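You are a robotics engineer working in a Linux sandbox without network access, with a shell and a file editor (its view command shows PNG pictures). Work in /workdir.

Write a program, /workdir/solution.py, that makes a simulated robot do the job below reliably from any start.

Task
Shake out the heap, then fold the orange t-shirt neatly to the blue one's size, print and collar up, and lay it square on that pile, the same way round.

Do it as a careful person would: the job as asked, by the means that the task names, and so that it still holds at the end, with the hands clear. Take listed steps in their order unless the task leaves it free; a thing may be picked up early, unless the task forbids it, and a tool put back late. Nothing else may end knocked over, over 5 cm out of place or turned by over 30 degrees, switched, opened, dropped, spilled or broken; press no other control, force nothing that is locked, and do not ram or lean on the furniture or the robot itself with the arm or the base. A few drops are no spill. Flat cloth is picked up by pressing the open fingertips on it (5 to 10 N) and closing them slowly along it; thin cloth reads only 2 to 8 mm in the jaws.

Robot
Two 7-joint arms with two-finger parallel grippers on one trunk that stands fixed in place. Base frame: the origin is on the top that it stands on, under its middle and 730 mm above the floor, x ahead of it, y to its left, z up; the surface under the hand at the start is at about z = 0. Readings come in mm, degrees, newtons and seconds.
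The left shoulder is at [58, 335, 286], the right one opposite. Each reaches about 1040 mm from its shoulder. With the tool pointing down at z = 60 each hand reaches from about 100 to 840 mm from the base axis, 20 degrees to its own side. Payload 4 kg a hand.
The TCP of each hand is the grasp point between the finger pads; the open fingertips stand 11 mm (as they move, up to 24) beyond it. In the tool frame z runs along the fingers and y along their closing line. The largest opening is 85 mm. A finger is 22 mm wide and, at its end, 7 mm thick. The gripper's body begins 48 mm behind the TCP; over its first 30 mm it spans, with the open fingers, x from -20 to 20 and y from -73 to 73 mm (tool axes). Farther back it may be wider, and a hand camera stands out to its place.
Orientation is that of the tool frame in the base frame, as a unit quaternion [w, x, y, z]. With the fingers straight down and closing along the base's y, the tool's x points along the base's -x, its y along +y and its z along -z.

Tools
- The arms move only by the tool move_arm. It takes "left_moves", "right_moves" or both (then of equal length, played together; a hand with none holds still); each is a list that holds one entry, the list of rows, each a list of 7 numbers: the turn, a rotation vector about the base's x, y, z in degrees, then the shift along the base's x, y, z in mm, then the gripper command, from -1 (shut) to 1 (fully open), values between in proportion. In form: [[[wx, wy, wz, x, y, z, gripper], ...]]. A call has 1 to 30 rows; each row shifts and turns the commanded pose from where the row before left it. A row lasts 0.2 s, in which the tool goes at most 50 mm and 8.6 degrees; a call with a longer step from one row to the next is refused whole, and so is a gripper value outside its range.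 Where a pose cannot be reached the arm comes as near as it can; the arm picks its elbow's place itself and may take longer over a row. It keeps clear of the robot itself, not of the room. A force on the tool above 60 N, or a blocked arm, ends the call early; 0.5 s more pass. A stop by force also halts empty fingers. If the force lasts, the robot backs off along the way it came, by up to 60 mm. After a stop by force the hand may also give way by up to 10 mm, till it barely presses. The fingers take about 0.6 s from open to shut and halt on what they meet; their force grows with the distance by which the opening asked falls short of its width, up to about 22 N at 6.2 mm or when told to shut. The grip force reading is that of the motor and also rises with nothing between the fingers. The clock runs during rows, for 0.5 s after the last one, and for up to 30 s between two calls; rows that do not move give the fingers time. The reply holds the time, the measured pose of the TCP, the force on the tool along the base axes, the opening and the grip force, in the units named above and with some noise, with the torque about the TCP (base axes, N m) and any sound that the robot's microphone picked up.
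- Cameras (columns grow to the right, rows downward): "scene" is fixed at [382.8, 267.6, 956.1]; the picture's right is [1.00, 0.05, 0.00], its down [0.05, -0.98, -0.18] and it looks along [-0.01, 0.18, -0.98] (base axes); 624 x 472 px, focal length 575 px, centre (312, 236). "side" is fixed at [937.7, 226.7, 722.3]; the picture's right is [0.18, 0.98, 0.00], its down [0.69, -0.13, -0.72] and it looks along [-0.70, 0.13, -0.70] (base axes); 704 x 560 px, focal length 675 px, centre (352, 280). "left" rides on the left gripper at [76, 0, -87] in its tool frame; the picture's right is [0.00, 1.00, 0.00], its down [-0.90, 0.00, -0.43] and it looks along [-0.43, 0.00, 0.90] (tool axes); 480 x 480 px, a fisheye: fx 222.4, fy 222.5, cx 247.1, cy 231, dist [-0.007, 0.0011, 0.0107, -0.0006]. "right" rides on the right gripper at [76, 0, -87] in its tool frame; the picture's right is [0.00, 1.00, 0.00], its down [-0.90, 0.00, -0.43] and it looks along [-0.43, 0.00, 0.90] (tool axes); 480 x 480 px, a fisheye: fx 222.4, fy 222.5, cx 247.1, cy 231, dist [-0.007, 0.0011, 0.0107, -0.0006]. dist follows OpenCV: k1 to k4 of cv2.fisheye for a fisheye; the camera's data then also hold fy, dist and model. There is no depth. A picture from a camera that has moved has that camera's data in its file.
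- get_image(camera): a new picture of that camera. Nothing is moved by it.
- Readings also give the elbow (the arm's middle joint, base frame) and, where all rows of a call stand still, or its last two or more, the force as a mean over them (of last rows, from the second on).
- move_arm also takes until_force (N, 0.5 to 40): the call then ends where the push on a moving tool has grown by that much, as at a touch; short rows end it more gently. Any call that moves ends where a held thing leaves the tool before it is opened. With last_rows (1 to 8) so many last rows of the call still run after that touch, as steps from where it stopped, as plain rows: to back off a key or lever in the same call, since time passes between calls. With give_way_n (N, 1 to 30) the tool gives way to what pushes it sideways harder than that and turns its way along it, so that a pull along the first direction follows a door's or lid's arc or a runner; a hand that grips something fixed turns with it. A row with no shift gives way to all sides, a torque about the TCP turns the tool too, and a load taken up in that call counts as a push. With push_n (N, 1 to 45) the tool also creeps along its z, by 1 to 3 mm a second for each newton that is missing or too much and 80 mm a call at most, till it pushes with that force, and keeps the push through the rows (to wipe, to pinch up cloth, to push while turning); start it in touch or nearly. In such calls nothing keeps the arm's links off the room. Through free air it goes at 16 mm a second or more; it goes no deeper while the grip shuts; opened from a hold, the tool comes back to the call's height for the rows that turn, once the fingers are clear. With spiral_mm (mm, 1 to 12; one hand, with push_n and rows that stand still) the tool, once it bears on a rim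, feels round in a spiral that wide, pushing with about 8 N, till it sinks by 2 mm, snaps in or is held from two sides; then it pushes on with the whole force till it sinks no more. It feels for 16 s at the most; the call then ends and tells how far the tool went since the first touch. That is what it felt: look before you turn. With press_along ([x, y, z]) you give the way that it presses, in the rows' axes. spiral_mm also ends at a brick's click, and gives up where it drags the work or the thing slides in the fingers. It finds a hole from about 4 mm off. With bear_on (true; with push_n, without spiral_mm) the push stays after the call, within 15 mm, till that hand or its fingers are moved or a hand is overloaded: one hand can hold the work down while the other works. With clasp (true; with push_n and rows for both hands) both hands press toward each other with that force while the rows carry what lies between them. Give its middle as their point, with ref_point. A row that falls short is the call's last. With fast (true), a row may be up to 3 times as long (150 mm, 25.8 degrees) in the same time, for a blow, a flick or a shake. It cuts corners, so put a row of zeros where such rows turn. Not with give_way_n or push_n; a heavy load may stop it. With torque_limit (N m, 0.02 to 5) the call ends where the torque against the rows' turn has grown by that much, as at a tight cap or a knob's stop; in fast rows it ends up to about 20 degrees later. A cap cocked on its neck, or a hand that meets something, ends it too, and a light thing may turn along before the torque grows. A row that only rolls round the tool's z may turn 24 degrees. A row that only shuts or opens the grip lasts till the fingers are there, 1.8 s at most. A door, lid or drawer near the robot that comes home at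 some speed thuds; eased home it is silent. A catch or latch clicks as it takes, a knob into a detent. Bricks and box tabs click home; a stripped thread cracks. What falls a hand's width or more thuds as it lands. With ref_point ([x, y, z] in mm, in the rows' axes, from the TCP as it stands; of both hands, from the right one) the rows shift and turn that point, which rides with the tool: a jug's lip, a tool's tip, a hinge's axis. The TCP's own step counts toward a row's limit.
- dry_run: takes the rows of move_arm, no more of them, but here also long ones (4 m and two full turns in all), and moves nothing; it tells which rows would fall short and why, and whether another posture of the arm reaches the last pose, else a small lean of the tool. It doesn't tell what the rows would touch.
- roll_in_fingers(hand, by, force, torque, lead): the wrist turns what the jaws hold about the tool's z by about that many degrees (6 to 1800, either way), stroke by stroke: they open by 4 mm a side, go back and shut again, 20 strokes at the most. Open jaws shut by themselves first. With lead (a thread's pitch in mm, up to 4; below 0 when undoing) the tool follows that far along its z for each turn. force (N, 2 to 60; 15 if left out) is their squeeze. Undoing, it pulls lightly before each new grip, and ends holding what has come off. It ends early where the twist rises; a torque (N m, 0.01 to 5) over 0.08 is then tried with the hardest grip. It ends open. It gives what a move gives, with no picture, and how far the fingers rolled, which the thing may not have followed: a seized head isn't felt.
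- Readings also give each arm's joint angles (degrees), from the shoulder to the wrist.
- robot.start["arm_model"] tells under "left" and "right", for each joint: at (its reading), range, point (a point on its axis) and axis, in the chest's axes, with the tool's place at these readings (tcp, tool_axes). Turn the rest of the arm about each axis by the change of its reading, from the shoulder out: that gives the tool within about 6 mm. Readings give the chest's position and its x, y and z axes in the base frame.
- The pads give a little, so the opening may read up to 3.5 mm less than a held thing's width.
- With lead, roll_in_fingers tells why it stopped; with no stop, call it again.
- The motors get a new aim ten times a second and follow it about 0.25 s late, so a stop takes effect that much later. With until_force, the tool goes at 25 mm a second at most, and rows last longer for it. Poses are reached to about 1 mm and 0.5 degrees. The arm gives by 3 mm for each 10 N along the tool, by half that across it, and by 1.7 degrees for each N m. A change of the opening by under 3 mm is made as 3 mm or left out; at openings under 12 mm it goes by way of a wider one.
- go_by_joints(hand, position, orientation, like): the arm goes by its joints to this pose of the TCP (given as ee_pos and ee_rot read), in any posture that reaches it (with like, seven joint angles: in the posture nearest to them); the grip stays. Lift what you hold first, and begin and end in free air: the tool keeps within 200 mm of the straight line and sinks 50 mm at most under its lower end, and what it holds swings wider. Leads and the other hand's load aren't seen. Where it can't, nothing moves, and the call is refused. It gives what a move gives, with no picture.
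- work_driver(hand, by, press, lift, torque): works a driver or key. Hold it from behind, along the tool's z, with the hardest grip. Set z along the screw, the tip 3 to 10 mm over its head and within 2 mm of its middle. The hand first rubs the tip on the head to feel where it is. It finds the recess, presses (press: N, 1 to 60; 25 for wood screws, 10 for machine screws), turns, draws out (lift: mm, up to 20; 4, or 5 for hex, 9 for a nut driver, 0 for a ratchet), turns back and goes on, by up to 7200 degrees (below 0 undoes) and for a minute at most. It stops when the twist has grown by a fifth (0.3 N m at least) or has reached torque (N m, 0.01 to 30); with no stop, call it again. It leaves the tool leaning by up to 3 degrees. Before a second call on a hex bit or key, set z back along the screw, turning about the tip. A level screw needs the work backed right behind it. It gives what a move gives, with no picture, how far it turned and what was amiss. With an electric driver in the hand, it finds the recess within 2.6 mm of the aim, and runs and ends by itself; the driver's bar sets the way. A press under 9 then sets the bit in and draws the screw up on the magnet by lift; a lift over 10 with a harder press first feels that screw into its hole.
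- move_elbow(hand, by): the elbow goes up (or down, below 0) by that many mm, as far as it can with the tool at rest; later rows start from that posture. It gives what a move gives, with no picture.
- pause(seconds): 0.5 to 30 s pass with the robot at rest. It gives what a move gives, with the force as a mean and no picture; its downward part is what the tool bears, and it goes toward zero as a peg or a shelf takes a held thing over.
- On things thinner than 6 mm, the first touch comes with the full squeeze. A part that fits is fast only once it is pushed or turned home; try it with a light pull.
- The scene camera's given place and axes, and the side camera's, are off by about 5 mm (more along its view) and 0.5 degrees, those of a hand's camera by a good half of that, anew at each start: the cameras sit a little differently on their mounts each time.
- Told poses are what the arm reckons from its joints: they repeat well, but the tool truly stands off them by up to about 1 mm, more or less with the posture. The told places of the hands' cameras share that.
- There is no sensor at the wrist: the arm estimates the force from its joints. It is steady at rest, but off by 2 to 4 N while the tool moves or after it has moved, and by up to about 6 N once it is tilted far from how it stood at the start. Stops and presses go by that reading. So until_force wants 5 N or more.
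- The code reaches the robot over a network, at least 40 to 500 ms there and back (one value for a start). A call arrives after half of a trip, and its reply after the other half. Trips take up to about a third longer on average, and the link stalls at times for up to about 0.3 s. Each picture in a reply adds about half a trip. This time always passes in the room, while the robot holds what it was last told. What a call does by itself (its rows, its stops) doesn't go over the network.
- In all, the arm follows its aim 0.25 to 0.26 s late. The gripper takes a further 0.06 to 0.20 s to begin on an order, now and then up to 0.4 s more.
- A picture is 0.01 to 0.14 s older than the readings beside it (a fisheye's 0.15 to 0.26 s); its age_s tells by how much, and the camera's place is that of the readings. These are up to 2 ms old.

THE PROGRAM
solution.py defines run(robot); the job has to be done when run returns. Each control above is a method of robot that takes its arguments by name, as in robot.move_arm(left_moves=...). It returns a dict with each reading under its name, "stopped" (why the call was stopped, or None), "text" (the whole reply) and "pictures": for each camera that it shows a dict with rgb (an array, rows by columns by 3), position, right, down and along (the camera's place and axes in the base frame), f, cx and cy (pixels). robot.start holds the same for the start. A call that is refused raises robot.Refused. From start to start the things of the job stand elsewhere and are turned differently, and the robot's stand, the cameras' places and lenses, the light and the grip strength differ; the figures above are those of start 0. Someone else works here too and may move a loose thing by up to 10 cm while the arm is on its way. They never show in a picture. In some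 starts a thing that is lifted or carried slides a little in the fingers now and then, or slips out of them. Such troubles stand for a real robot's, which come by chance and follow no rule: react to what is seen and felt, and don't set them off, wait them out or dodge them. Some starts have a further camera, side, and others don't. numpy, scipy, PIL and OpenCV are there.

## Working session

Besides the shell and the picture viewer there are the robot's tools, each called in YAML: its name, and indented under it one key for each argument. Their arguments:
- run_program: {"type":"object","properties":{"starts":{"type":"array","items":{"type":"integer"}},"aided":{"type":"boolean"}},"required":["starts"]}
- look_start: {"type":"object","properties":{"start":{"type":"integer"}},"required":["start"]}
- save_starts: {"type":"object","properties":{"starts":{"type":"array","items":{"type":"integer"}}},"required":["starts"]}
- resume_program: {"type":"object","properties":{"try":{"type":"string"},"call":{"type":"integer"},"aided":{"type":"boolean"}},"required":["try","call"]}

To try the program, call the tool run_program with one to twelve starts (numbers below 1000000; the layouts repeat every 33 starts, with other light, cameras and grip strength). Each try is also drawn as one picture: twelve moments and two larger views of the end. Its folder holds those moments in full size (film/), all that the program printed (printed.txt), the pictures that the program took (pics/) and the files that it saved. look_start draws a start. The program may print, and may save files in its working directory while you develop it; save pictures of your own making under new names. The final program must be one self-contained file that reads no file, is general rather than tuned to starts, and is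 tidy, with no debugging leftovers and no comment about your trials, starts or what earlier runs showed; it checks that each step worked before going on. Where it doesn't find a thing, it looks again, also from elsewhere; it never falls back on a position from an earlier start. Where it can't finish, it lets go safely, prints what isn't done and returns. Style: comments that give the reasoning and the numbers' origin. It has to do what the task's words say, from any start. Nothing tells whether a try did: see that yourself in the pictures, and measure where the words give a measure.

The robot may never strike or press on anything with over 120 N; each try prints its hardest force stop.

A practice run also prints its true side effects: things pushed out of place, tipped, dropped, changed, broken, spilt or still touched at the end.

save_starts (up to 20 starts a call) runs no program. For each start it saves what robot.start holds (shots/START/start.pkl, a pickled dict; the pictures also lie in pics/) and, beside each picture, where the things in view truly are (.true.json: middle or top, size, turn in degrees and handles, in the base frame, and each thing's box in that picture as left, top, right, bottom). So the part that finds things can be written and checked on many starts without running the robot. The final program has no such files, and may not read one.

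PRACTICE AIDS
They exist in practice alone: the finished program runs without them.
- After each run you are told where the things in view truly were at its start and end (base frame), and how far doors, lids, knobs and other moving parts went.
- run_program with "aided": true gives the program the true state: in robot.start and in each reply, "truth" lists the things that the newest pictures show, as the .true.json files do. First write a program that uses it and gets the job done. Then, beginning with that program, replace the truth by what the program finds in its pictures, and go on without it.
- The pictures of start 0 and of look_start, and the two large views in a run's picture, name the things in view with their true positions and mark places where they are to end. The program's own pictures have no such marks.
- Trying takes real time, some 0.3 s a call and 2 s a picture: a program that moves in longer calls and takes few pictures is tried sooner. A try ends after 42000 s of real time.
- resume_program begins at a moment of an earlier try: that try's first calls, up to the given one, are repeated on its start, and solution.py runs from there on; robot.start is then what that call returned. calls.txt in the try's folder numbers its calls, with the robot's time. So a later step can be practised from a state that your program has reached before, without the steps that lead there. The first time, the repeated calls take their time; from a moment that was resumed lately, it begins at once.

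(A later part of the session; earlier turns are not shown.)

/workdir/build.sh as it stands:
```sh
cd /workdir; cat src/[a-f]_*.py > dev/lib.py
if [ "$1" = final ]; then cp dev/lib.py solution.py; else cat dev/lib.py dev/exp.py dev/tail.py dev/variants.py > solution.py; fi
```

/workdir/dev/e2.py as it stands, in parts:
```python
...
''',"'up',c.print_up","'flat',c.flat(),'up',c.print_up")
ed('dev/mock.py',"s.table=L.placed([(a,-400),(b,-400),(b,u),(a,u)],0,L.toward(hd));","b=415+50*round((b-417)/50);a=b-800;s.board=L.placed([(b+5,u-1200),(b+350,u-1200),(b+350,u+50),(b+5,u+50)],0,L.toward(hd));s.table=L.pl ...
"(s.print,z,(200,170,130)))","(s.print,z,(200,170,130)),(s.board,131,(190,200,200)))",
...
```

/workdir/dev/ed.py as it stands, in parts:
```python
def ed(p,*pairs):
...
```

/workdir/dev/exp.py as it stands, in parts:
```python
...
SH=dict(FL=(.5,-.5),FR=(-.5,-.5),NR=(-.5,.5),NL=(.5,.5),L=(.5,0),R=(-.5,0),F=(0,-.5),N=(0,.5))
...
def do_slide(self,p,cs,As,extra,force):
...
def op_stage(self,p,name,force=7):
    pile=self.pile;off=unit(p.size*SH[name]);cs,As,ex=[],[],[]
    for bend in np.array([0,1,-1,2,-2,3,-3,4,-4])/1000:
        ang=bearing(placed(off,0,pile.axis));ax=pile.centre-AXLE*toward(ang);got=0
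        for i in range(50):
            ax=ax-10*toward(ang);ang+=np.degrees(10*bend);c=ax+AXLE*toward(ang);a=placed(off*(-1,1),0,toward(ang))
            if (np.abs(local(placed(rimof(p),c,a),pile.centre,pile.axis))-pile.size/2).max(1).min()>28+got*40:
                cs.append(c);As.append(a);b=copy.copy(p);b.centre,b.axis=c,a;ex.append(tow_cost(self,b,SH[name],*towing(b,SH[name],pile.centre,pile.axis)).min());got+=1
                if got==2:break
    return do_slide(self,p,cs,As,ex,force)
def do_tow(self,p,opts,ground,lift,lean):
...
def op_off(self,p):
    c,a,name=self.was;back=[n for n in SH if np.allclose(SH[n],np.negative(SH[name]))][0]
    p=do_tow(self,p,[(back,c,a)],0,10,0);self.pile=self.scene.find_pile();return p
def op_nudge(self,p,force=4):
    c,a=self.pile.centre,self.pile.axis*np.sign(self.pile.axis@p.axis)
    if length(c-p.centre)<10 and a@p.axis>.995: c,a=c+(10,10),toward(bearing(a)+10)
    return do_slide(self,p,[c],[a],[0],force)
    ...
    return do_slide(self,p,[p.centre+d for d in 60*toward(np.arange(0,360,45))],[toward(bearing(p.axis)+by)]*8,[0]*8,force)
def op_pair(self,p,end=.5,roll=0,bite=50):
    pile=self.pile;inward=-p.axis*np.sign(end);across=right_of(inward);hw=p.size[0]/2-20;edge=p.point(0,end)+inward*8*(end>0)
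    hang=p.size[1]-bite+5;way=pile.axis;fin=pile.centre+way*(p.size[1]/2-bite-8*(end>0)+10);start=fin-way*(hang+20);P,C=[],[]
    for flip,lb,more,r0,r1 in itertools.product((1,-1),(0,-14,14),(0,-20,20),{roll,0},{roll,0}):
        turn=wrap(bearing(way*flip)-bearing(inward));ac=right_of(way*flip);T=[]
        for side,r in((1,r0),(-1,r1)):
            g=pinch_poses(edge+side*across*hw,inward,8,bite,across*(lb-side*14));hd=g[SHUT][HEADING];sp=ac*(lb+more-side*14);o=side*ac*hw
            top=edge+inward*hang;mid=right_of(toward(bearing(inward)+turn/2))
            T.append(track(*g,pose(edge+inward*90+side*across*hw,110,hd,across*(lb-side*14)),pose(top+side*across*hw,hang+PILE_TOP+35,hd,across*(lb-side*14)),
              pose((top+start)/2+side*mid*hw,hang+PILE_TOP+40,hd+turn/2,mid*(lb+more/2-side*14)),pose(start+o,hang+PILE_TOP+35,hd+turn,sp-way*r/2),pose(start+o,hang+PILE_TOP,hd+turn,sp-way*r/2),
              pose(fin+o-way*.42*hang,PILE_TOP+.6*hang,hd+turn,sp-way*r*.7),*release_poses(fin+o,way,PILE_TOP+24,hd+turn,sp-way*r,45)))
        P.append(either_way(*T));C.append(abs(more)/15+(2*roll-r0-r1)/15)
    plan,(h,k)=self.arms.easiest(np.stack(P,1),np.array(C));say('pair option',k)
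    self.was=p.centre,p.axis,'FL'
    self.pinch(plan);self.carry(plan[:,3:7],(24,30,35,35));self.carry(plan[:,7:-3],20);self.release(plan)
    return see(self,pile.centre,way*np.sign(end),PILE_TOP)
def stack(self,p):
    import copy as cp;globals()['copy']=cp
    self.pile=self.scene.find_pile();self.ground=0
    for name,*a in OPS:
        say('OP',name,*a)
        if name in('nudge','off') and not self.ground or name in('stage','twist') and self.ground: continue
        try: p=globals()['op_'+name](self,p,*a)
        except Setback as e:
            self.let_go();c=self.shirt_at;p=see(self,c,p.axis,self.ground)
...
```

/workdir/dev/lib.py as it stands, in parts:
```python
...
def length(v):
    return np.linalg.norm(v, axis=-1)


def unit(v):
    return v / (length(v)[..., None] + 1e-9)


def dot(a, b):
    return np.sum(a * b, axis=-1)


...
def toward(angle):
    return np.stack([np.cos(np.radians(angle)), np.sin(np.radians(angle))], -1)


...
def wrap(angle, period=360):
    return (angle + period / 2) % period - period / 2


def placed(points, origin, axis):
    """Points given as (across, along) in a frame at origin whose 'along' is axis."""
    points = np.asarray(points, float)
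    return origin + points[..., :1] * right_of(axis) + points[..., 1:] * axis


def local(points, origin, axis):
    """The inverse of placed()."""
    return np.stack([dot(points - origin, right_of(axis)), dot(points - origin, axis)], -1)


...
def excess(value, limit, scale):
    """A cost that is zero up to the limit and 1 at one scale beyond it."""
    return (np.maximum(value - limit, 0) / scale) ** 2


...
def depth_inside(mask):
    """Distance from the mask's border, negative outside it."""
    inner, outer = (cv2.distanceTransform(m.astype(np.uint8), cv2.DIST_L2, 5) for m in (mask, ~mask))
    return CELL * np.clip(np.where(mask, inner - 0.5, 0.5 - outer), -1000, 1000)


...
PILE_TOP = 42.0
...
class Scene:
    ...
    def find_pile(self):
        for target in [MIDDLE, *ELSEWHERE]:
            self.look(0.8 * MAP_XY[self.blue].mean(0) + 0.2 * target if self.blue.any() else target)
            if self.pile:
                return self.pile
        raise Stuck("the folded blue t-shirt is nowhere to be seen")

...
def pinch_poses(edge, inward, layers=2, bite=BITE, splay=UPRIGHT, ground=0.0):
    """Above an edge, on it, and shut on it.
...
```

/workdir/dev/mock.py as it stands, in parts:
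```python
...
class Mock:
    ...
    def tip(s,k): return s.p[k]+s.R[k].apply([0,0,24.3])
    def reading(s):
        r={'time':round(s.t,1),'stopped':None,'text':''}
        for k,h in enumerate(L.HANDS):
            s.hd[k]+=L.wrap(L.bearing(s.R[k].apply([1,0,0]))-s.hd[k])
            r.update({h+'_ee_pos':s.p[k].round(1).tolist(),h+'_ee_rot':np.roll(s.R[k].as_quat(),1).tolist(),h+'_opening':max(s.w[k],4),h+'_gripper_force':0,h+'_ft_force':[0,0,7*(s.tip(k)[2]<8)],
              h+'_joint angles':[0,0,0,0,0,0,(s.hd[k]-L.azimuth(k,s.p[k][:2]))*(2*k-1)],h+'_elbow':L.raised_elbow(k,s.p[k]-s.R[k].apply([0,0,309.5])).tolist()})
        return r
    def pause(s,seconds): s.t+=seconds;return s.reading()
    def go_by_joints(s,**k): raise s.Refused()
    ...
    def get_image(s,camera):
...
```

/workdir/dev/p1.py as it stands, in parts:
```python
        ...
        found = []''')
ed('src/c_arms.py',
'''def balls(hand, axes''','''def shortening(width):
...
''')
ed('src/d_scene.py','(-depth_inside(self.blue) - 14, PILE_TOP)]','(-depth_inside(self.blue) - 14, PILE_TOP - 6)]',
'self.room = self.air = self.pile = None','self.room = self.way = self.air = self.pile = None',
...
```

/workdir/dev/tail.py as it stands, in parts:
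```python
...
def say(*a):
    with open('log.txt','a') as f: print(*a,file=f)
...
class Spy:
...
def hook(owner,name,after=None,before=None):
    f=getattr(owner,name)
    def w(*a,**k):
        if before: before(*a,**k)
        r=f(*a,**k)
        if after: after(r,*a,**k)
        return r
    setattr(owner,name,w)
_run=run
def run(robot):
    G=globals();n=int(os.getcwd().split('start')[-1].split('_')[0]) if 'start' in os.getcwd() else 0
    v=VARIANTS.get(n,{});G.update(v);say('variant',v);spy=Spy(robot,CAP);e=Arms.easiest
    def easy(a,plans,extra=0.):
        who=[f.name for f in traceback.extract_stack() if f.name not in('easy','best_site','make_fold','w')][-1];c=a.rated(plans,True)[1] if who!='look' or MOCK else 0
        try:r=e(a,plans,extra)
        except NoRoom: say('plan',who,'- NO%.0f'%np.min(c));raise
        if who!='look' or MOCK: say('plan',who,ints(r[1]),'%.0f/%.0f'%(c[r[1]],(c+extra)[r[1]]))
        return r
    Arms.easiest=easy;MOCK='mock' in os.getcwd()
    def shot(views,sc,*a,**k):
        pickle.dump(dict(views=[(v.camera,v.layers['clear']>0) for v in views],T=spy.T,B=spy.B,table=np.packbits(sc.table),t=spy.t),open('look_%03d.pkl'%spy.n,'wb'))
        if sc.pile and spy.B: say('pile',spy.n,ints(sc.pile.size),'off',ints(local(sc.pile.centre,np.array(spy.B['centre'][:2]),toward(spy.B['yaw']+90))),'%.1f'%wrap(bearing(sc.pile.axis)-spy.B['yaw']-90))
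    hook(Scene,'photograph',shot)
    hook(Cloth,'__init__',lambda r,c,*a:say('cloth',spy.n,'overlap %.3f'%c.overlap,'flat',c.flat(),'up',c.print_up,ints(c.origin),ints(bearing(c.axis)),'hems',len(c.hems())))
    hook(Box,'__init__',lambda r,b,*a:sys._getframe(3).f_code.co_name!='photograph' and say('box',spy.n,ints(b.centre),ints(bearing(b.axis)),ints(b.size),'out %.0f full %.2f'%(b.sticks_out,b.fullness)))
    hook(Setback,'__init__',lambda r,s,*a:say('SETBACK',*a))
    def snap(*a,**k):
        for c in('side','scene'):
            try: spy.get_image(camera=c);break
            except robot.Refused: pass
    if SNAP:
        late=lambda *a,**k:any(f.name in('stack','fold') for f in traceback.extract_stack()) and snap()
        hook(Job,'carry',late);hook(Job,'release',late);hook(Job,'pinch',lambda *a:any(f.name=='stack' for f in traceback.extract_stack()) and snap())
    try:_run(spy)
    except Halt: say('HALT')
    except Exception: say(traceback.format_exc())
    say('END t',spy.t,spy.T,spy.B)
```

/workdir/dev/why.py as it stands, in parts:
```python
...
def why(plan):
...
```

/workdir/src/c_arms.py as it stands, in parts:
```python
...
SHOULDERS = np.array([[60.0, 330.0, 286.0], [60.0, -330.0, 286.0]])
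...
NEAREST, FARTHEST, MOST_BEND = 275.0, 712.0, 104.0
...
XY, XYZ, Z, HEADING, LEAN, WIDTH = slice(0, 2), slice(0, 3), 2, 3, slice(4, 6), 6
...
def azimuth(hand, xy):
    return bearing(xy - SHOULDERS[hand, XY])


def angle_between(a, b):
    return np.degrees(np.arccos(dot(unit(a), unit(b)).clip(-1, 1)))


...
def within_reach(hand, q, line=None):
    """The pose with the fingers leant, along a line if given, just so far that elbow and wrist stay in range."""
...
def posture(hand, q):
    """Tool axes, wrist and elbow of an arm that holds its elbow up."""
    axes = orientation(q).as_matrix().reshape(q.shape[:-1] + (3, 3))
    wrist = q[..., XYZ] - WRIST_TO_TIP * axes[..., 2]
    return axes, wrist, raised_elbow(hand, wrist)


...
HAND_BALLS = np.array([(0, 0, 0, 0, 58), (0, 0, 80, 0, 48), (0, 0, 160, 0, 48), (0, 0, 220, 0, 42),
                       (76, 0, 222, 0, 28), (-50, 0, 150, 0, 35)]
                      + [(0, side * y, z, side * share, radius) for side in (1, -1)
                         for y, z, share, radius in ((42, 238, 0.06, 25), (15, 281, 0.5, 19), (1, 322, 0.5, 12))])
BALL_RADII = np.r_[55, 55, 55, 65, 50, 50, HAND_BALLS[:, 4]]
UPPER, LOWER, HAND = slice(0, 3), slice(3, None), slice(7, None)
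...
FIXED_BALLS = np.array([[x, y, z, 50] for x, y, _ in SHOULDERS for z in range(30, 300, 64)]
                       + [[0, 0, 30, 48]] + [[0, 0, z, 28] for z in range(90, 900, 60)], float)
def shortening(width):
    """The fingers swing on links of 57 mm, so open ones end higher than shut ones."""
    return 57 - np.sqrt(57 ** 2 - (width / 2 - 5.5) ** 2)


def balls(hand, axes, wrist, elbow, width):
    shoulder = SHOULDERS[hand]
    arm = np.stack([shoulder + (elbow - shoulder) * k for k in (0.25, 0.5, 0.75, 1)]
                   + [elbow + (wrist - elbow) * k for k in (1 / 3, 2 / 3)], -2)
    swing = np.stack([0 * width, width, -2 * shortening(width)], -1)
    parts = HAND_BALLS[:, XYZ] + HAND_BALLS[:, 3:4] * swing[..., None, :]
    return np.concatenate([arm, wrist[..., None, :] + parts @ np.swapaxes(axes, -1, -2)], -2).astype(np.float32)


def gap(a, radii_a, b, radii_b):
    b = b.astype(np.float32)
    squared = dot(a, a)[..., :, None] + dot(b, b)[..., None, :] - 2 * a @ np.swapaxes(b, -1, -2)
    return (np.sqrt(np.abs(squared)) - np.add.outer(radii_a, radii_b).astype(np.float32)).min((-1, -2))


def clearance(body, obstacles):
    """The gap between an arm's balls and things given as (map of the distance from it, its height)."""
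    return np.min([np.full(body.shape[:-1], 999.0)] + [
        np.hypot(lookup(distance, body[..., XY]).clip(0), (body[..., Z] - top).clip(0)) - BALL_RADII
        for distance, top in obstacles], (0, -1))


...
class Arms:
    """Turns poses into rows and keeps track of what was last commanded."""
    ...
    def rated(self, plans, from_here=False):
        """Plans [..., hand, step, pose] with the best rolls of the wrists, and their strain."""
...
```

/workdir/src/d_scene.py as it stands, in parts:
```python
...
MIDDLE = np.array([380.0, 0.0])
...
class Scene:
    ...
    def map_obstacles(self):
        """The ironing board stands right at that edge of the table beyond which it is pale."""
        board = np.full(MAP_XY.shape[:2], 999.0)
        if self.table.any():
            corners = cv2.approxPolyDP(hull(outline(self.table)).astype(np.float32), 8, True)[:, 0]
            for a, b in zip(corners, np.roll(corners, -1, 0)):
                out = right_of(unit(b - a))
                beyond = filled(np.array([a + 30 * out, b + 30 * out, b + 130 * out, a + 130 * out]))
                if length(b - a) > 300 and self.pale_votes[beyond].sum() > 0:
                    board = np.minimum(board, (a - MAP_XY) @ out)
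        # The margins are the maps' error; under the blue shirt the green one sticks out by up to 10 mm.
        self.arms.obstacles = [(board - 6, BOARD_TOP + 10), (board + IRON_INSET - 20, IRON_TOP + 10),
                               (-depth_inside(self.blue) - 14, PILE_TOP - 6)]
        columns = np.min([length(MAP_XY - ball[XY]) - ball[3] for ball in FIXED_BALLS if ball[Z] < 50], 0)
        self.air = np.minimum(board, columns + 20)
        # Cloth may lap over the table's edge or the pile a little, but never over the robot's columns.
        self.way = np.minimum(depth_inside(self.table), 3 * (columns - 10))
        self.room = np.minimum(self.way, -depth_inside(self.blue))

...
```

```bash
cd /workdir/dev; cat why.py; python3 - <<'E'
from ed import ed
ed('src/c_arms.py','''    swing = np.stack([0 * width, width, -2 * shortening(width)], -1)
    parts = HAND_BALLS[:, XYZ] + HAND_BALLS[:, 3:4] * swing[..., None, :]
''','''    share, width = HAND_BALLS[:, 3], width[..., None]
    parts = HAND_BALLS[:, XYZ] + np.stack([0 * share * width, share * width, -2 * np.abs(share) * shortening(width)], -1)
''')
ed('dev/tail.py',"except NoRoom: say('plan',who,'- NO%.0f'%np.min(c));raise","except NoRoom: say('plan',who,'- NO%.0f'%np.min(c));why(a,plans,np.unravel_index(c.argmin(),c.shape)) if MOCK else 0;raise",
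"        return r\n    Arms.easiest","        if MOCK and c[r[1]]>4: why(a,plans,r[1])\n        return r\n    Arms.easiest",
"_run=run\n",'''def why(a,plans,k):
    P=a.rated(plans[k][None],True)[0][0];P=np.concatenate([a.aim[:,None],P],1);n=P.shape[1];t=np.arange(0,n-.99,1/3)
    Q=np.stack([[np.interp(t,range(n),P[h,:,j]) for j in range(7)] for h in(0,1)]).transpose(0,2,1);B=[];o={}
    for h in(0,1):
        q=within_reach(h,Q[h]);ax,w,e=posture(h,q);b=balls(h,ax,w,e,q[:,6]);B.append(b);sp=length(w-SHOULDERS[h]);be=angle_between(w-e,ax[...,2]);hi=np.cross(ax[...,2],w-e)
        ro=q[:,3]-azimuth(h,q[:,:2]);ro+=wrap(np.degrees(np.arctan2(-dot(hi,ax[...,0]),dot(hi,ax[...,1])))-ro);pi=(q[:,2]<8)*(q[:,6]>40);le=length(q[:,LEAN])
        for nm,v in dict(far=excess(sp,FARTHEST+3,5),near=excess(-sp,3-NEAREST,8),bend=excess(be,MOST_BEND+1,3),straight=excess(-be,-22,14),roll=excess(abs(ro),145,8),lean=excess(le,0,35)+excess(le*pi,20,6),uneven=excess(abs(dot(q[:,LEAN]-Q[h][:,LEAN],ax[:,XY,1]))*pi,0,1.5),
            fixed=excess(-gap(b[:,LOWER],BALL_RADII[LOWER],FIXED_BALLS[:,XYZ],FIXED_BALLS[:,3]),-40,9),own=excess(-gap(b[:,HAND],BALL_RADII[HAND],b[:,UPPER],BALL_RADII[UPPER]),-30,11),obst=excess(-clearance(b,a.obstacles),-8,2.3)).items():o['LR'[h]+nm]=v
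    o['arms']=excess(-gap(B[0],BALL_RADII,B[1],BALL_RADII),-70,15)
    say('   why',*['%s %.0f@%.1f'%(k,v.max(),t[v.argmax()]-1) for k,v in o.items() if v.max()>1.5])
_run=run
''')
E
sh ../build.sh;export OMP_NUM_THREADS=1; time python3 mock.py "[3,17,22,26,9,16,21,8]"; for s in 3 17 22 26 9 16 21 8; do echo == $s; grep -B1 "why\|^OP\|^tow\|^slide" /tmp/mock/000_start$s/log.txt | grep "why\|^OP\|^tow\|^slide\|^plan"; done
```

```text
import lib as L,numpy as np
from lib import *
def why(plan):
    B=[];out=[]
    for hand in(0,1):
        q=within_reach(hand,plan[hand]);axes,wrist,elbow=posture(hand,q);body=balls(hand,axes,wrist,elbow);B.append(body)
        hinge=np.cross(axes[...,2],wrist-elbow);roll=q[:,3]-azimuth(hand,q[:,:2]);roll+=wrap(np.degrees(np.arctan2(-dot(hinge,axes[...,0]),dot(hinge,axes[...,1])))-roll)
        I=lambda x:np.rint(x).astype(int).tolist()
        print(hand,'span',I(length(wrist-SHOULDERS[hand])),'bend',I(angle_between(wrist-elbow,axes[...,2])),'\n  roll',I(roll),'forced',I(length(q[:,4:6]-plan[hand][:,4:6])),'\n  fixed',I(gap(body[:,3:],BALL_RADII[3:],FIXED_BALLS[:,:3],FIXED_BALLS[:,3])),'own',I(gap(body[:,7:],BALL_RADII[7:],body[:,:3],BALL_RADII[:3])))
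    D=length(B[0][:,:,None]-B[1][:,None])-BALL_RADII[:,None]-BALL_RADII
    print('arms',[(int(d.min()),*map(int,np.unravel_index(d.argmin(),d.shape))) for d in D])
if __name__=='__main__':
  for o,a in(((560,0),180),((150,0),0),((520,-100),150),((400,-200),90)):
    p,n,c=easiest(hem_fold_plans(np.array(o,float),toward(a),95,390));print(o,a,c);why(p)
3 (45, -285, 515, 864) t183 cpu19 lay_b:7/20 fold:8/8 do_to:NO28 do_to:6/6
17 (45, -285, 515, 707) t243 cpu22 lay_b:4/19 fold_:2/8* fold:6/6 do_to:NO24
22 (45, -335, 465, 813) t239 cpu20 lay_b:4/24 fold_:4/9* fold:10/10 do_to:1/12 do_to:1/10
26 (45, -335, 465, 818) t222 cpu21 lay_b:4/20 fold_:4/9* fold:9/9 do_sl:0/10 do_to:NO69
9 (0, -385, 415, 806) t171 cpu19 lay_b:10/21 op_pa:NO28 op_pa:NO26
16 (0, -385, 415, 756) t169 cpu19 lay_b:7/17 op_pa:NO45 do_to:5/5
21 (0, -385, 415, 762) t181 cpu20 lay_b:7/19 op_pa:NO132
8 (-45, -485, 315, 861) t221 cpu21 lay_b:2/6 fold:6/6 do_sl:0/6 do_to:6/6 do_to:NO27
== 3
plan lay_by_hem [1,11] 7/20
   why Lfixed 8@4.7 Rroll 5@3.0 arms 4@3.3
plan fold [1] 8/8
   why arms 9@-0.3
OP stage FL 7
plan do_slide [1,2,0] 0/4
slide by [-239,17] turn 163
OP tow FL 25 0
plan do_tow - NO28
   why Rlean 3@14.0 Robst 29@13.0 arms 9@0.0
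OP nudge 4
OP off
OP stage L 4
plan do_slide [1,2,0] 0/1
slide by [228,67] turn -5
OP tow L 70 0
plan do_tow [1,1] 6/6
   why Rlean 2@14.0 Robst 7@1.0
tow L by [-91,222] turn -14 lean 0 cost 0.0
== 17
plan fold [0] 6/6
   why arms 7@-0.3
OP stage FL 12
plan do_slide [1,5,0] 0/1
slide by [10,40] turn 9
OP tow FL 60 0
plan do_tow [0,0] 0/0
tow FL by [36,378] turn 22 lean 0 cost 0.0
OP nudge 7
plan do_slide [0,0,0] 0/1
slide by [10,12] turn 10
OP off
plan do_tow [0,0] 1/1
tow NR by [-46,-388] turn -32 lean 0 cost 0.1
OP twist 90 7
plan do_slide [1,1,0] 0/2
slide by [42,42] turn 90
OP stage FL 7
plan do_slide [1,2,0] 0/1
slide by [37,19] turn -49
OP tow FL 15 0
plan do_tow - NO24
   why Rlean 2@14.0 Robst 28@1.0
== 22
plan lay_by_hem [1,17] 4/24
   why arms 5@3.3
plan fold_side [2,0] 4/9
   why Llean 5@1.0
plan fold [1] 10/10
   why arms 11@-0.3
OP tow FL FR NL NR 25 30
plan do_tow [0,43] 1/12
tow NR by [-210,359] turn 12 lean 30 cost 11.3
OP nudge 4
plan do_slide [0,0,0] 1/1
slide by [9,13] turn 10
OP off
plan do_tow [0,0] 1/10
tow FL by [200,-369] turn -22 lean 0 cost 9.6
OP stage FL 7
plan do_slide [1,11,0] 0/4
slide by [-167,22] turn -108
OP tow FL 45 30
plan do_tow [0,1] 3/4
tow FL by [-47,338] turn -60 lean 30 cost 1.1
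== 26
plan lay_by_hem [1,54] 4/20
   why arms 5@-0.3
plan fold_side [2,0] 4/9
   why Llean 5@1.0
plan fold [0] 9/9
   why arms 10@8.0
OP stage L 7
plan do_slide [1,5,0] 0/1
slide by [120,173] turn -12
OP tow L 70 30
plan do_tow [0,4] 1/1
tow L by [-112,258] turn 16 lean 30 cost 0.0
OP nudge 4
plan do_slide [0,0,0] 1/1
slide by [9,11] turn 10
OP off
plan do_tow [0,0] 2/2
tow R by [102,-269] turn -26 lean 0 cost 0.0
OP stage FL 7
plan do_slide [1,15,0] 0/10
slide by [-99,-58] turn 92
OP tow FL 25 0
plan do_tow - NO69
   why Rstraight 2@13.0 Rlean 4@14.0 Rfixed 27@1.0 Robst 72@13.0 arms 45@0.3
== 9
plan look [3,0] 7/7
   why Lroll 2@-1.0 Rroll 5@-1.0
plan lay_by_hem [0,17] 10/21
   why arms 12@3.3
OP pair 0.5 0
plan op_pair - NO28
   why Llean 16@1.0 Luneven 13@1.0 Rlean 3@1.0
OP pair 0.5 40
plan op_pair - NO26
   why Llean 15@1.0 Luneven 12@1.0 Rlean 3@1.0
OP nudge 4
OP off
OP stage FL 7
plan do_slide [0,7,0] 0/3
slide by [-69,30] turn -109
OP tow FL 25 0
plan do_tow [0,0] 0/1
tow FL by [184,294] turn -40 lean 0 cost 0.4
== 16
plan look [3,0] 14/14
   why Lroll 2@-1.0 Rroll 13@-1.0
plan lay_by_hem [0,74] 7/17
   why arms 8@3.3
OP pair 0.5 40
plan op_pair - NO45
   why Rlean 2@6.0 Rfixed 3@1.0 arms 49@2.7
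OP nudge 7
OP off
OP stage F 7
plan do_slide [1,2,0] 0/2
slide by [32,260] turn 30
OP tow F 70 0
plan do_tow [0,0] 5/5
   why Lobst 6@1.0
tow F by [276,-43] turn -16 lean 0 cost 0.0
== 21
plan look [3,0] 5/5
   why Lroll 2@-1.0 Rroll 4@-1.0
plan lay_by_hem [0,2] 7/19
   why arms 8@-0.3
OP tow FL FR 25 0
plan do_tow [0,0] 0/1
tow FL by [279,252] turn 25 lean 0 cost 0.6
OP nudge 4
plan do_slide [0,0,0] 0/0
slide by [12,10] turn 10
OP off
plan do_tow [0,0] 2/3
tow NR by [-289,-263] turn -35 lean 0 cost 1.5
OP stage F 7
OP pair 0.5 40
plan op_pair - NO132
   why Lobst 76@1.0 Robst 76@1.0
== 8
plan fold [1] 6/6
   why arms 7@-0.3
OP stage F 7
plan do_slide [1,4,0] 0/6
slide by [-42,-83] turn 73
OP tow F 70 0
plan do_tow [1,0] 6/6
   why Robst 8@1.0
tow F by [170,-222] turn 16 lean 0 cost 0.0
OP nudge 4
plan do_slide [1,0,0] 0/1
slide by [12,7] turn 10
OP off
plan do_tow [1,0] 2/3
tow N by [-180,212] turn -26 lean 0 cost 0.8
OP stage FL 7
plan do_slide [0,4,0] 0/1
slide by [-131,-146] turn -2
OP tow FL 25 0
plan do_tow - NO27
   why Robst 31@1.0
real	1m23.081s
user	2m36.925s
sys	0m4.264s
```

```bash
cd /workdir/dev; python3 - <<'E'
from ed import ed
ed('src/d_scene.py','(-depth_inside(self.blue) - 14, PILE_TOP - 6)]','(-depth_inside(self.blue) - 8, PILE_TOP - 6)]')
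ed('dev/exp.py','>28+got*40','>45+got*40',
'g=pinch_poses(edge+side*across*hw,inward,8,bite,across*(lb-side*14))','g=pinch_poses(edge+side*across*hw,inward,8,bite,across*(lb-side*14),self.ground)',
'def op_pair(self,p,end=.5,roll=0,bite=50):','''def op_pair(self,p,*a):
    r=self.arms.reading
    try: return do_pair(self,p,*a)
    except NoRoom:
        if self.ground or r is not self.arms.reading: raise
    cs=[np.array([x,y],float) for x in(340,380,420) for y in(-120,-60,0,60)]
    return do_pair(self,do_slide(self,p,cs,[toward(np.array(0. if p.axis[0]>0 else 180.))]*12,[length(c-MIDDLE)/60 for c in cs],7),*a)
def do_pair(self,p,end=.5,roll=0,bite=50):''')
E
sh ../build.sh;export OMP_NUM_THREADS=1; time python3 mock.py "[3,11,17,23,22,26,9,16,21,14,8,19]"; for s in 3 11 23 26 9 16 21 14 19; do echo == $s; grep -A1 "NO\|^OP\|^tow\|^slide\|^pair" /tmp/mock/000_start$s/log.txt | grep "why\|^OP\|^tow\|^slide\|NO\|^pair" | tr '\n' ';'; done
```

```text
11 (45, -285, 515, 907) t251 cpu21 lay_b:10/20 fold:8/8
3 (45, -285, 515, 864) t246 cpu21 lay_b:7/20 fold:8/8 do_to:1/7
23 (45, -285, 515, 767) t237 cpu21 lay_b:4/18 fold_:1/6* fold:7/7
17 (45, -285, 515, 707) t261 cpu22 lay_b:4/19 fold_:3/8* fold:6/6
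22 (45, -335, 465, 813) t240 cpu22 lay_b:4/24 fold_:4/9* fold:10/10 do_to:1/12 do_to:1/10
26 (45, -335, 465, 818) t222 cpu22 lay_b:4/20 fold_:4/9* fold:9/9 do_sl:0/7 do_to:NO45
9 (0, -385, 415, 806) t228 cpu21 lay_b:3/16 fold:9/9* do_pa:2/5 do_to:NO66 do_to:0/28
16 (0, -385, 415, 756) t230 cpu22 lay_b:6/14 do_pa:NO47 do_pa:7/9 do_to:0/29
21 (0, -385, 415, 762) t205 cpu21 lay_b:7/15
14 (0, -385, 415, 714) t231 cpu22 lay_b:0/11 fold_:0/5* do_to:0/25
8 (-45, -485, 315, 861) t240 cpu23 lay_b:2/6 fold:6/6 do_sl:0/6
19 (-45, -485, 315, 913) t210 cpu22 fold:6/6 do_pa:4/10 do_to:2/20 do_to:0/27
== 3
OP stage FL 7;slide by [-244,-3] turn 164;OP tow FL 25 0;tow FL by [143,308] turn -20 lean 0 cost 0.0;OP nudge 4;slide by [9,12] turn 9;OP off;tow NR by [-153,-318] turn 9 lean 0 cost 5.7;OP stage L 4;slide by [238,76] turn -5;OP tow L 70 0;tow L by [-97,231] turn -14 lean 0 cost 0.0;== 11
OP stage FL 4;slide by [46,-20] turn -160;OP tow FL 25 40;tow FL by [-80,391] turn -23 lean 40 cost 0.0;OP nudge 3;slide by [10,12] turn 10;OP off;tow NR by [70,-401] turn 12 lean 0 cost 1.0;OP stage L 10;slide by [178,236] turn -5;OP tow L 40 40;tow L by [-257,154] turn -17 lean 40 cost 0.0;== 23
OP tow FL FR 25 0;tow FL by [53,440] turn 42 lean 0 cost 0.1;OP nudge 4;slide by [9,13] turn 10;OP off;tow NR by [-63,-450] turn -53 lean 0 cost 0.6;OP stage L 7;slide by [289,229] turn 6;OP tow L 100 0;tow L by [-237,210] turn 37 lean 0 cost 0.1;== 26
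OP stage L 7;slide by [125,154] turn -13;OP tow L 70 30;tow L by [-117,278] turn 17 lean 30 cost 0.0;OP nudge 4;slide by [9,11] turn 10;OP off;tow R by [107,-288] turn -28 lean 0 cost 0.0;OP stage FL 7;slide by [-91,-53] turn 98;OP tow FL 25 0;plan do_tow - NO45;   why Llean 20@1.3 Lobst 32@1.0;== 9
OP pair 0.5 0;pair option 0;OP pair 0.5 40;pair option 38;OP nudge 4;slide by [9,10] turn 10;OP off;plan do_tow - NO66;   why Lobst 76@11.0;OP stage FL 7;OP tow FL 25 0;tow FL by [-10,-10] turn -10 lean 0 cost 28.2;== 16
OP pair 0.5 40;plan do_pair - NO47;   why Lroll 32@1.0 arms 21@0.0;slide by [99,14] turn 26;pair option 38;OP nudge 7;slide by [5,11] turn 10;OP off;tow NR by [-213,-222] turn 4 lean 0 cost 0.5;OP stage F 7;OP tow F 70 0;tow F by [-10,-10] turn -10 lean 0 cost 28.4;== 21
OP tow FL FR 25 0;tow FL by [272,253] turn 23 lean 0 cost 0.6;OP nudge 4;slide by [12,10] turn 10;OP off;tow NR by [-282,-263] turn -33 lean 0 cost 1.5;OP stage F 7;OP pair 0.5 40;pair option 60;== 14
OP pair -0.5 0;pair option 0;OP nudge 4;slide by [12,10] turn 10;OP off;tow NR by [-213,-291] turn 163 lean 0 cost 25.2;OP stage FL 7;slide by [-100,101] turn 7;OP tow FL 40 0;tow FL by [300,179] turn 0 lean 0 cost 0.0;== 19
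OP pair 0.5 40;pair option 39;OP nudge 4;slide by [7,14] turn 10;OP off;tow NR by [-342,74] turn 83 lean 0 cost 17.8;OP stage FR 7;OP tow FR 25 0;tow FR by [-10,-10] turn -10 lean 0 cost 26.1;
real	2m11.384s
user	4m10.253s
sys	0m6.750s
```

```bash
cd /workdir/dev; grep -A22 "^OP off" /tmp/mock/000_start21/log.txt | grep -v "#q" | cut -c1-170
```

```text
OP off
plan do_tow [0,0] 2/3
tow NR by [-282,-263] turn -33 lean 0 cost 1.5
84 pinch.touch_down [10] t 165.1 real 18 | [504,127] z112.3 F[0,0,0] w60.00000000000001 | [400,-490] z384.3 F[0,0,0] w45.0 
85 pinch.touch_down [10] t 167.9 real 18 | [504,127] z64.3 F[0,0,0] w60.00000000000001 | [400,-490] z384.3 F[0,0,0] w45.0 
86 pinch.touch_down [1] t 168.9 real 18 | [504,127] z62.2 F[0,0,0] w60.00000000000001 | [400,-490] z384.3 F[0,0,0] w45.0 
87 pinch.touch_down [1] t 169.9 real 18 | [504,127] z60.1 F[0,0,0] w60.00000000000001 | [400,-490] z384.3 F[0,0,0] w45.0 
88 pinch.touch_down [1] t 170.9 real 18 | [504,127] z58.0 F[0,0,0] w60.00000000000001 | [400,-490] z384.3 F[0,0,0] w45.0 
89 pinch.touch_down [1] t 171.9 real 18 | [504,127] z55.9 F[0,0,0] w60.00000000000001 | [400,-490] z384.3 F[0,0,0] w45.0 
90 pinch.touch_down [1] t 172.9 real 18 | [504,127] z53.8 F[0,0,0] w60.00000000000001 | [400,-490] z384.3 F[0,0,0] w45.0 
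SETBACK something stands in the hands' way
91 stack.let_go [7] t 175.1 real 18 | [504,127] z184.0 F[0,0,0] w45.0 | [400,-490] z396.3 F[0,0,0] w45.0 
plan look [0,10] 0/1
92 find_orange.look [7] t 177.3 real 19 | [504,246] z403.0 F[0,0,0] w45.0 | [519,62] z393.0 F[0,0,0] w45.0 
```

```bash
cd /workdir/dev; python3 - <<'E'
from ed import ed
ed('dev/exp.py',("    c,a,name=self.was;","def op_nudge"),'''    p=do_tow(self,p,[(n,p.centre+(330 if len(n)>1 else 260)*placed(unit(p.size*SH[n]),0,p.axis),p.axis) for n in SH],0,10,0);self.pile=self.scene.find_pile();return p
''',"if name in('nudge','off') and not self.ground or name in('stage','twist') and self.ground","if name in('nudge','off') and not self.ground or name in('stage','twist','tow') and self.ground")
ed('dev/mock.py',"7*(s.tip(k)[2]<8)","7*(s.tip(k)[2]<8+42*(np.abs(L.local(s.tip(k)[:2],*s.B))<(100,120)).all())")
ed('dev/tail.py',"try: spy.get_image(camera=c);break","try: spy.get_image(camera=c)","hook(Job,'carry',late);","hook(Job,'carry',late);hook(Job,'open_sleeves',snap,snap);G['see0']=see;G['see']=lambda *a:(see0(*a),snap())[0];")
E
sh ../build.sh;export OMP_NUM_THREADS=1; python3 mock.py "[21,9,19,14]"; for s in 9 21 14 19; do echo == $s; grep -A1 "NO\|^OP\|^tow\|^slide\|^pair\|SETB" /tmp/mock/000_start$s/log.txt | grep "why\|^OP\|^tow\|^slide\|NO\|^pair\|SETB" | tr '\n' ';'; done; (cat v8.py; echo "CAP=200;SNAP=True") > variants.py; sh ../build.sh; python3 mock.py "[3]"; (cat v8.py; echo "CAP=9000;SNAP=True") > variants.py; sh ../build.sh
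```

```text
9 (0, -385, 415, 806) t243 cpu22 lay_b:3/16 fold:9/9* do_pa:2/5
21 (0, -385, 415, 762) t233 cpu23 lay_b:7/15 do_pa:NO14 do_pa:6/9
19 (-45, -485, 315, 913) t220 cpu21 fold:6/6 do_pa:4/10 do_sl:NO20 do_to:0/17
14 (0, -385, 415, 714) t224 cpu21 lay_b:0/11 fold_:0/5*
== 9
OP pair 0.5 0;pair option 0;OP pair 0.5 40;pair option 38;OP nudge 4;slide by [9,10] turn 10;OP off;tow NR by [-189,-270] turn 0 lean 0 cost 0.0;OP stage FL 7;slide by [-36,-3] turn 9;OP tow FL 25 0;tow FL by [214,263] turn -19 lean 0 cost 0.0;== 21
OP tow FL FR 25 0;tow FL by [272,253] turn 23 lean 0 cost 0.6;OP nudge 4;slide by [12,10] turn 10;OP off;tow NR by [-193,-268] turn 0 lean 0 cost 0.0;OP stage F 7;slide by [-105,211] turn 7;OP pair 0.5 40;SETBACK the arms have no room for the next step;plan do_pair - NO14;   why Rlean 3@1.0 arms 12@-0.3;slide by [97,-175] turn -21;pair option 38;== 14
OP pair -0.5 0;pair option 0;OP nudge 4;slide by [12,10] turn 10;OP off;tow FL by [-251,-214] turn 0 lean 0 cost 0.0;OP stage FL 7;slide by [-68,62] turn 151;OP tow FL 40 0;tow FL by [311,141] turn 20 lean 0 cost 0.0;== 19
OP pair 0.5 40;pair option 39;OP nudge 4;slide by [7,14] turn 10;OP off;tow R by [-160,-205] turn 0 lean 0 cost 0.0;OP stage FR 7;SETBACK the arms have no room for the next step;plan do_slide - NO20;   why Llean 5@1.0 Lobst 23@2.3;OP tow FR 25 0;tow FR by [152,189] turn 165 lean 0 cost 16.4;3 (45, -285, 515, 864) t239 cpu21 lay_b:7/20 fold:8/8
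```

run_program:
  starts: [3,11,17,23,22,26,9,16,21,14,8,19]
  aided: true

```text
start 3: the program ran to its end; ended at 212 s after 150 calls; force stops 0; side effects: wt tee is still touched; picture: runs/008_start3/film.png
truly, at the start (base frame, mm): orange t-shirt middle [590.0, 329.0, 32.0], its own corners (two of the hem, then the upper outer ends) [[629.0, 378.0, 1.0], [591.0, 338.0, 2.0], [492.0, 374.0, 1.0], [678.0, 320.0, 1.0]], the middle of its top edge [519.0, 272.0, 4.0], 20% lying open; folded blue t-shirt middle [356.0, 478.0, 31.0], turned 109.0 degrees; folded green t-shirt middle [359.0, 484.0, 10.0], turned 106.0 degrees
truly, at the end (base frame, mm): orange t-shirt middle [244.0, 79.0, 4.0], its own corners (two of the hem, then the upper outer ends) [[513.0, 129.0, 2.0], [288.0, 344.0, 9.0], [58.0, 111.0, 1.0], [344.0, -161.0, 6.0]], the middle of its top edge [106.0, -61.0, 3.0], 95% lying open
Starting over: the arms have no room for the next step.
Starting over: the arms have no room for the next step.
Starting over: the arms have no room for the next step.
Starting over: the arms have no room for the next step.
Starting over: the arms have no room for the next step.
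Starting over: the arms have no room for the next step.
Starting over: the arms have no room for the next step.
Starting over: the arms have no room for the next step.
Not done: too many steps went wrong.

start 11: the program ran to its end; ended at 480 s after 203 calls; force stops 0; side effects: wt tee is still touched; picture: runs/008_start11/film.png
truly, at the start (base frame, mm): orange t-shirt middle [647.0, 357.0, 32.0], its own corners (two of the hem, then the upper outer ends) [[703.0, 384.0, 1.0], [652.0, 365.0, 2.0], [577.0, 439.0, 1.0], [722.0, 311.0, 1.0]], the middle of its top edge [558.0, 336.0, 4.0], 19% lying open; folded blue t-shirt middle [408.0, 550.0, 31.0], turned 144.0 degrees; folded green t-shirt middle [404.0, 551.0, 10.0], turned 141.0 degrees
truly, at the end (base frame, mm): orange t-shirt middle [569.0, 207.0, 331.0], its own corners (two of the hem, then the upper outer ends) [[643.0, 53.0, 530.0], [488.0, 329.0, 516.0], [446.0, 339.0, 201.0], [665.0, 41.0, 201.0]], the middle of its top edge [572.0, 214.0, 133.0], 12% lying open
Starting over: the arms have no room for the next step.
Starting over: the fingers hold no cloth.
Starting over: the arms have no room for the next step.

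start 17: the program ran to its end; ended at 377 s after 208 calls; force stops 0; side effects: none; picture: runs/008_start17/film.png
truly, at the start (base frame, mm): orange t-shirt middle [446.0, 237.0, 32.0], its own corners (two of the hem, then the upper outer ends) [[479.0, 289.0, 1.0], [446.0, 246.0, 2.0], [344.0, 271.0, 1.0], [534.0, 237.0, 1.0]], the middle of its top edge [381.0, 172.0, 4.0], 20% lying open; folded blue t-shirt middle [316.0, 461.0, 31.0], turned 142.0 degrees; folded green t-shirt middle [312.0, 462.0, 10.0], turned 140.0 degrees
truly, at the end (base frame, mm): orange t-shirt middle [341.0, 178.0, 18.0], its own corners (two of the hem, then the upper outer ends) [[161.0, 91.0, 13.0], [389.0, -50.0, 2.0], [367.0, 251.0, 30.0], [325.0, 282.0, 32.0]], the middle of its top edge [319.0, 293.0, 2.0], 39% lying open; folded blue t-shirt middle [315.0, 464.0, 31.0], turned 142.0 degrees
truly, parts that move: iron heat dial turns from 0 (shut) to 270 (open) degrees: 0 at the start, 0 to 0 on the way, 0 at the end; rear wheel turns from 0 (shut) to 360 (open) degrees: 0 at the start, 0 to 0 on the way, 0 at the end

start 23: the program ran to its end; ended at 388 s after 221 calls; force stops 0; side effects: none; picture: runs/008_start23/film.png
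truly, at the start (base frame, mm): orange t-shirt middle [527.0, 333.0, 32.0], its own corners (two of the hem, then the upper outer ends) [[545.0, 392.0, 1.0], [525.0, 342.0, 2.0], [420.0, 338.0, 1.0], [613.0, 357.0, 1.0]], the middle of its top edge [483.0, 253.0, 4.0], 20% lying open; folded blue t-shirt middle [325.0, 499.0, 31.0], turned 150.0 degrees; folded green t-shirt middle [321.0, 499.0, 10.0], turned 148.0 degrees
truly, at the end (base frame, mm): orange t-shirt middle [442.0, 456.0, 30.0], its own corners (two of the hem, then the upper outer ends) [[398.0, 483.0, 37.0], [301.0, 560.0, 43.0], [563.0, 438.0, 6.0], [462.0, 404.0, 12.0]], the middle of its top edge [584.0, 413.0, 7.0], 34% lying open; folded blue t-shirt middle [314.0, 529.0, 31.0], turned 155.0 degrees; folded green t-shirt middle [321.0, 502.0, 10.0], turned 148.0 degrees
truly, parts that move: iron heat dial turns from 0 (shut) to 270 (open) degrees: 0 at the start, 0 to 0 on the way, 0 at the end; rear wheel turns from 0 (shut) to 360 (open) degrees: 0 at the start, 0 to 0 on the way, 0 at the end

start 22: the program ran to its end; ended at 539 s after 244 calls; force stops 0; side effects: wt tee is still touched; picture: runs/008_start22/film.png
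truly, at the start (base frame, mm): orange t-shirt middle [524.0, 428.0, 32.0], its own corners (two of the hem, then the upper outer ends) [[558.0, 480.0, 1.0], [524.0, 438.0, 2.0], [422.0, 463.0, 1.0], [613.0, 427.0, 1.0]], the middle of its top edge [459.0, 364.0, 4.0], 19% lying open; folded blue t-shirt middle [285.0, 554.0, 31.0], turned 128.0 degrees; folded green t-shirt middle [276.0, 566.0, 10.0], turned 125.0 degrees
truly, at the end (base frame, mm): orange t-shirt middle [373.0, 143.0, 11.0], its own corners (two of the hem, then the upper outer ends) [[474.0, 351.0, 22.0], [454.0, 225.0, 2.0], [420.0, -67.0, 8.0], [393.0, 46.0, 30.0]], the middle of its top edge [221.0, 64.0, 12.0], 43% lying open; folded blue t-shirt middle [285.0, 554.0, 31.0], turned 128.0 degrees; folded green t-shirt middle [276.0, 566.0, 10.0], turned 125.0 degrees; linen napkin middle [650.0, -272.0, 131.0], its own corners [[655.0, -40.0, 132.0], [437.0, -252.0, 134.0], [641.0, -481.0, 131.0], [860.0, -269.0, 131.0]], 100% lying open
Starting over: the arms have no room for the next step.
Starting over: the arms have no room for the next step.

start 26: the program ran to its end; ended at 569 s after 235 calls; force stops 0; side effects: wt tee is still touched; picture: runs/008_start26/film.png
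truly, at the start (base frame, mm): orange t-shirt middle [580.0, 369.0, 32.0], its own corners (two of the hem, then the upper outer ends) [[615.0, 420.0, 1.0], [580.0, 379.0, 2.0], [479.0, 408.0, 1.0], [668.0, 366.0, 1.0]], the middle of its top edge [512.0, 307.0, 4.0], 20% lying open; folded blue t-shirt middle [279.0, 525.0, 31.0], turned 118.0 degrees; folded green t-shirt middle [278.0, 533.0, 10.0], turned 115.0 degrees; linen napkin middle [650.0, -272.0, 131.0], its own corners [[655.0, -40.0, 132.0], [437.0, -252.0, 134.0], [641.0, -481.0, 131.0], [860.0, -269.0, 131.0]], 100% lying open
truly, at the end (base frame, mm): orange t-shirt middle [402.0, 135.0, 14.0], its own corners (two of the hem, then the upper outer ends) [[552.0, 318.0, 28.0], [487.0, 239.0, 1.0], [380.0, -73.0, 7.0], [358.0, 45.0, 34.0]], the middle of its top edge [262.0, 24.0, 15.0], 40% lying open; folded blue t-shirt middle [279.0, 525.0, 31.0], turned 118.0 degrees; folded green t-shirt middle [278.0, 533.0, 10.0], turned 115.0 degrees
Starting over: the arms have no room for the next step.
Starting over: the arms have no room for the next step.

start 9: the program ran to its end; ended at 466 s after 156 calls; force stops 0; side effects: wt tee is still touched; picture: runs/008_start9/film.png
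truly, at the start (base frame, mm): orange t-shirt middle [564.0, -24.0, 32.0], its own corners (two of the hem, then the upper outer ends) [[626.0, -21.0, 1.0], [572.0, -19.0, 2.0], [534.0, 79.0, 1.0], [615.0, -97.0, 1.0]], the middle of its top edge [474.0, -8.0, 4.0], 19% lying open; folded blue t-shirt middle [624.0, 192.0, 31.0], turned 95.0 degrees; folded green t-shirt middle [622.0, 198.0, 10.0], turned 92.0 degrees
truly, at the end (base frame, mm): orange t-shirt middle [541.0, -208.0, 324.0], its own corners (two of the hem, then the upper outer ends) [[461.0, -275.0, 514.0], [653.0, -88.0, 512.0], [656.0, -82.0, 182.0], [438.0, -325.0, 204.0]], the middle of its top edge [533.0, -232.0, 131.0], 13% lying open
truly, parts that move: iron heat dial turns from 0 (shut) to 270 (open) degrees: 0 at the start, 0 to 0 on the way, 0 at the end

start 16: the program ran to its end; ended at 429 s after 237 calls; force stops 0; side effects: wt tee is still touched; picture: runs/008_start16/film.png
truly, at the start (base frame, mm): orange t-shirt middle [575.0, -11.0, 32.0], its own corners (two of the hem, then the upper outer ends) [[637.0, -18.0, 1.0], [584.0, -7.0, 2.0], [560.0, 95.0, 1.0], [615.0, -91.0, 1.0]], the middle of its top edge [489.0, 18.0, 4.0], 19% lying open; folded blue t-shirt middle [582.0, 212.0, 31.0], turned 76.0 degrees; folded green t-shirt middle [586.0, 221.0, 10.0], turned 73.0 degrees; iron heat dial middle [665.0, -600.0, 209.0], turned to 0.0 degrees (shut 0.0, open 270.0); iron middle [680.0, -600.0, 206.0], turned -180.0 degrees
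truly, at the end (base frame, mm): orange t-shirt middle [304.0, 93.0, 12.0], its own corners (two of the hem, then the upper outer ends) [[254.0, 127.0, 14.0], [264.0, 60.0, 10.0], [295.0, 115.0, 22.0], [288.0, 76.0, 12.0]], the middle of its top edge [167.0, 119.0, 2.0], 31% lying open; folded blue t-shirt middle [588.0, 215.0, 31.0], turned 75.0 degrees; folded green t-shirt middle [586.0, 221.0, 10.0], turned 73.0 degrees
truly, parts that move: iron heat dial turns from 0 (shut) to 270 (open) degrees: 0 at the start, 0 to 0 on the way, 0 at the end
Starting over: the arms have no room for the next step.

start 21: the program ran to its end; ended at 530 s after 212 calls; force stops 0; side effects: wt tee is still touched; picture: runs/008_start21/film.png
truly, at the start (base frame, mm): orange t-shirt middle [552.0, -114.0, 32.0], its own corners (two of the hem, then the upper outer ends) [[614.0, -117.0, 1.0], [560.0, -109.0, 2.0], [532.0, -8.0, 1.0], [595.0, -191.0, 1.0]], the middle of its top edge [464.0, -89.0, 4.0], 20% lying open; folded blue t-shirt middle [569.0, 221.0, 31.0], turned 94.0 degrees; folded green t-shirt middle [568.0, 228.0, 10.0], turned 91.0 degrees
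truly, at the end (base frame, mm): orange t-shirt middle [559.0, -143.0, 16.0], its own corners (two of the hem, then the upper outer ends) [[648.0, -55.0, 12.0], [600.0, -193.0, 7.0], [575.0, -192.0, 14.0], [581.0, -188.0, 19.0]], the middle of its top edge [623.0, -147.0, 54.0], 26% lying open; folded blue t-shirt middle [574.0, 227.0, 31.0], turned 93.0 degrees; folded green t-shirt middle [568.0, 228.0, 10.0], turned 91.0 degrees
truly, parts that move: iron heat dial turns from 0 (shut) to 270 (open) degrees: 0 at the start, 0 to 0 on the way, 0 at the end
Starting over: the arms have no room for the next step.

start 14: the program ran to its end; ended at 352 s after 186 calls; force stops 0; side effects: none; picture: runs/008_start14/film.png
truly, at the start (base frame, mm): orange t-shirt middle [509.0, -83.0, 32.0], its own corners (two of the hem, then the upper outer ends) [[571.0, -77.0, 1.0], [516.0, -78.0, 2.0], [473.0, 18.0, 1.0], [563.0, -153.0, 1.0]], the middle of its top edge [418.0, -72.0, 4.0], 20% lying open; folded blue t-shirt middle [498.0, 231.0, 31.0], turned 81.0 degrees; folded green t-shirt middle [501.0, 245.0, 10.0], turned 79.0 degrees; iron heat dial middle [615.0, -600.0, 209.0], turned to 0.0 degrees (shut 0.0, open 270.0); iron middle [630.0, -600.0, 206.0], turned -180.0 degrees; linen napkin middle [168.0, -602.0, 131.0], its own corners [[335.0, -441.0, 132.0], [31.0, -437.0, 134.0], [14.0, -744.0, 131.0], [319.0, -748.0, 131.0]], 100% lying open
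truly, at the end (base frame, mm): orange t-shirt middle [504.0, 219.0, 52.0], its own corners (two of the hem, then the upper outer ends) [[409.0, 279.0, 50.0], [389.0, 155.0, 46.0], [490.0, 257.0, 63.0], [520.0, 290.0, 55.0]], the middle of its top edge [387.0, 217.0, 43.0], 29% lying open; folded blue t-shirt middle [498.0, 232.0, 31.0], turned 80.0 degrees; folded green t-shirt middle [501.0, 245.0, 10.0], turned 79.0 degrees
truly, parts that move: iron heat dial turns from 0 (shut) to 270 (open) degrees: 0 at the start, 0 to 0 on the way, 0 at the end; rear wheel turns from 0 (shut) to 360 (open) degrees: 0 at the start, 0 to 0 on the way, 0 at the end

start 8: the program ran to its end; ended at 466 s after 206 calls; force stops 0; side effects: wt tee is still touched; picture: runs/008_start8/film.png
truly, at the start (base frame, mm): orange t-shirt middle [545.0, -439.0, 32.0], its own corners (two of the hem, then the upper outer ends) [[597.0, -472.0, 1.0], [554.0, -439.0, 2.0], [580.0, -337.0, 1.0], [543.0, -527.0, 1.0]], the middle of its top edge [481.0, -373.0, 4.0], 20% lying open; folded blue t-shirt middle [637.0, -265.0, 31.0], turned 42.0 degrees
truly, at the end (base frame, mm): orange t-shirt middle [377.0, -106.0, 306.0], its own corners (two of the hem, then the upper outer ends) [[349.0, -130.0, 58.0], [360.0, -51.0, 128.0], [462.0, -92.0, 399.0], [437.0, -147.0, 226.0]], the middle of its top edge [408.0, -117.0, 488.0], 9% lying open
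Starting over: the arms have no room for the next step.
Starting over: the arms have no room for the next step.

start 19: the program ran to its end; ended at 319 s after 196 calls; force stops 0; side effects: none; picture: runs/008_start19/film.png
truly, at the start (base frame, mm): orange t-shirt middle [524.0, -539.0, 32.0], its own corners (two of the hem, then the upper outer ends) [[559.0, -590.0, 1.0], [532.0, -543.0, 2.0], [594.0, -458.0, 1.0], [489.0, -621.0, 1.0]], the middle of its top edge [488.0, -455.0, 4.0], 20% lying open; folded blue t-shirt middle [673.0, -215.0, 31.0], turned 42.0 degrees; folded green t-shirt middle [682.0, -209.0, 10.0], turned 39.0 degrees
truly, at the end (base frame, mm): orange t-shirt middle [694.0, -218.0, 53.0], its own corners (two of the hem, then the upper outer ends) [[661.0, -100.0, 46.0], [616.0, -166.0, 55.0], [726.0, -195.0, 60.0], [728.0, -216.0, 58.0]], the middle of its top edge [628.0, -117.0, 43.0], 27% lying open; folded blue t-shirt middle [700.0, -207.0, 31.0], turned 2.0 degrees; folded green t-shirt middle [692.0, -190.0, 10.0], turned 12.0 degrees
```

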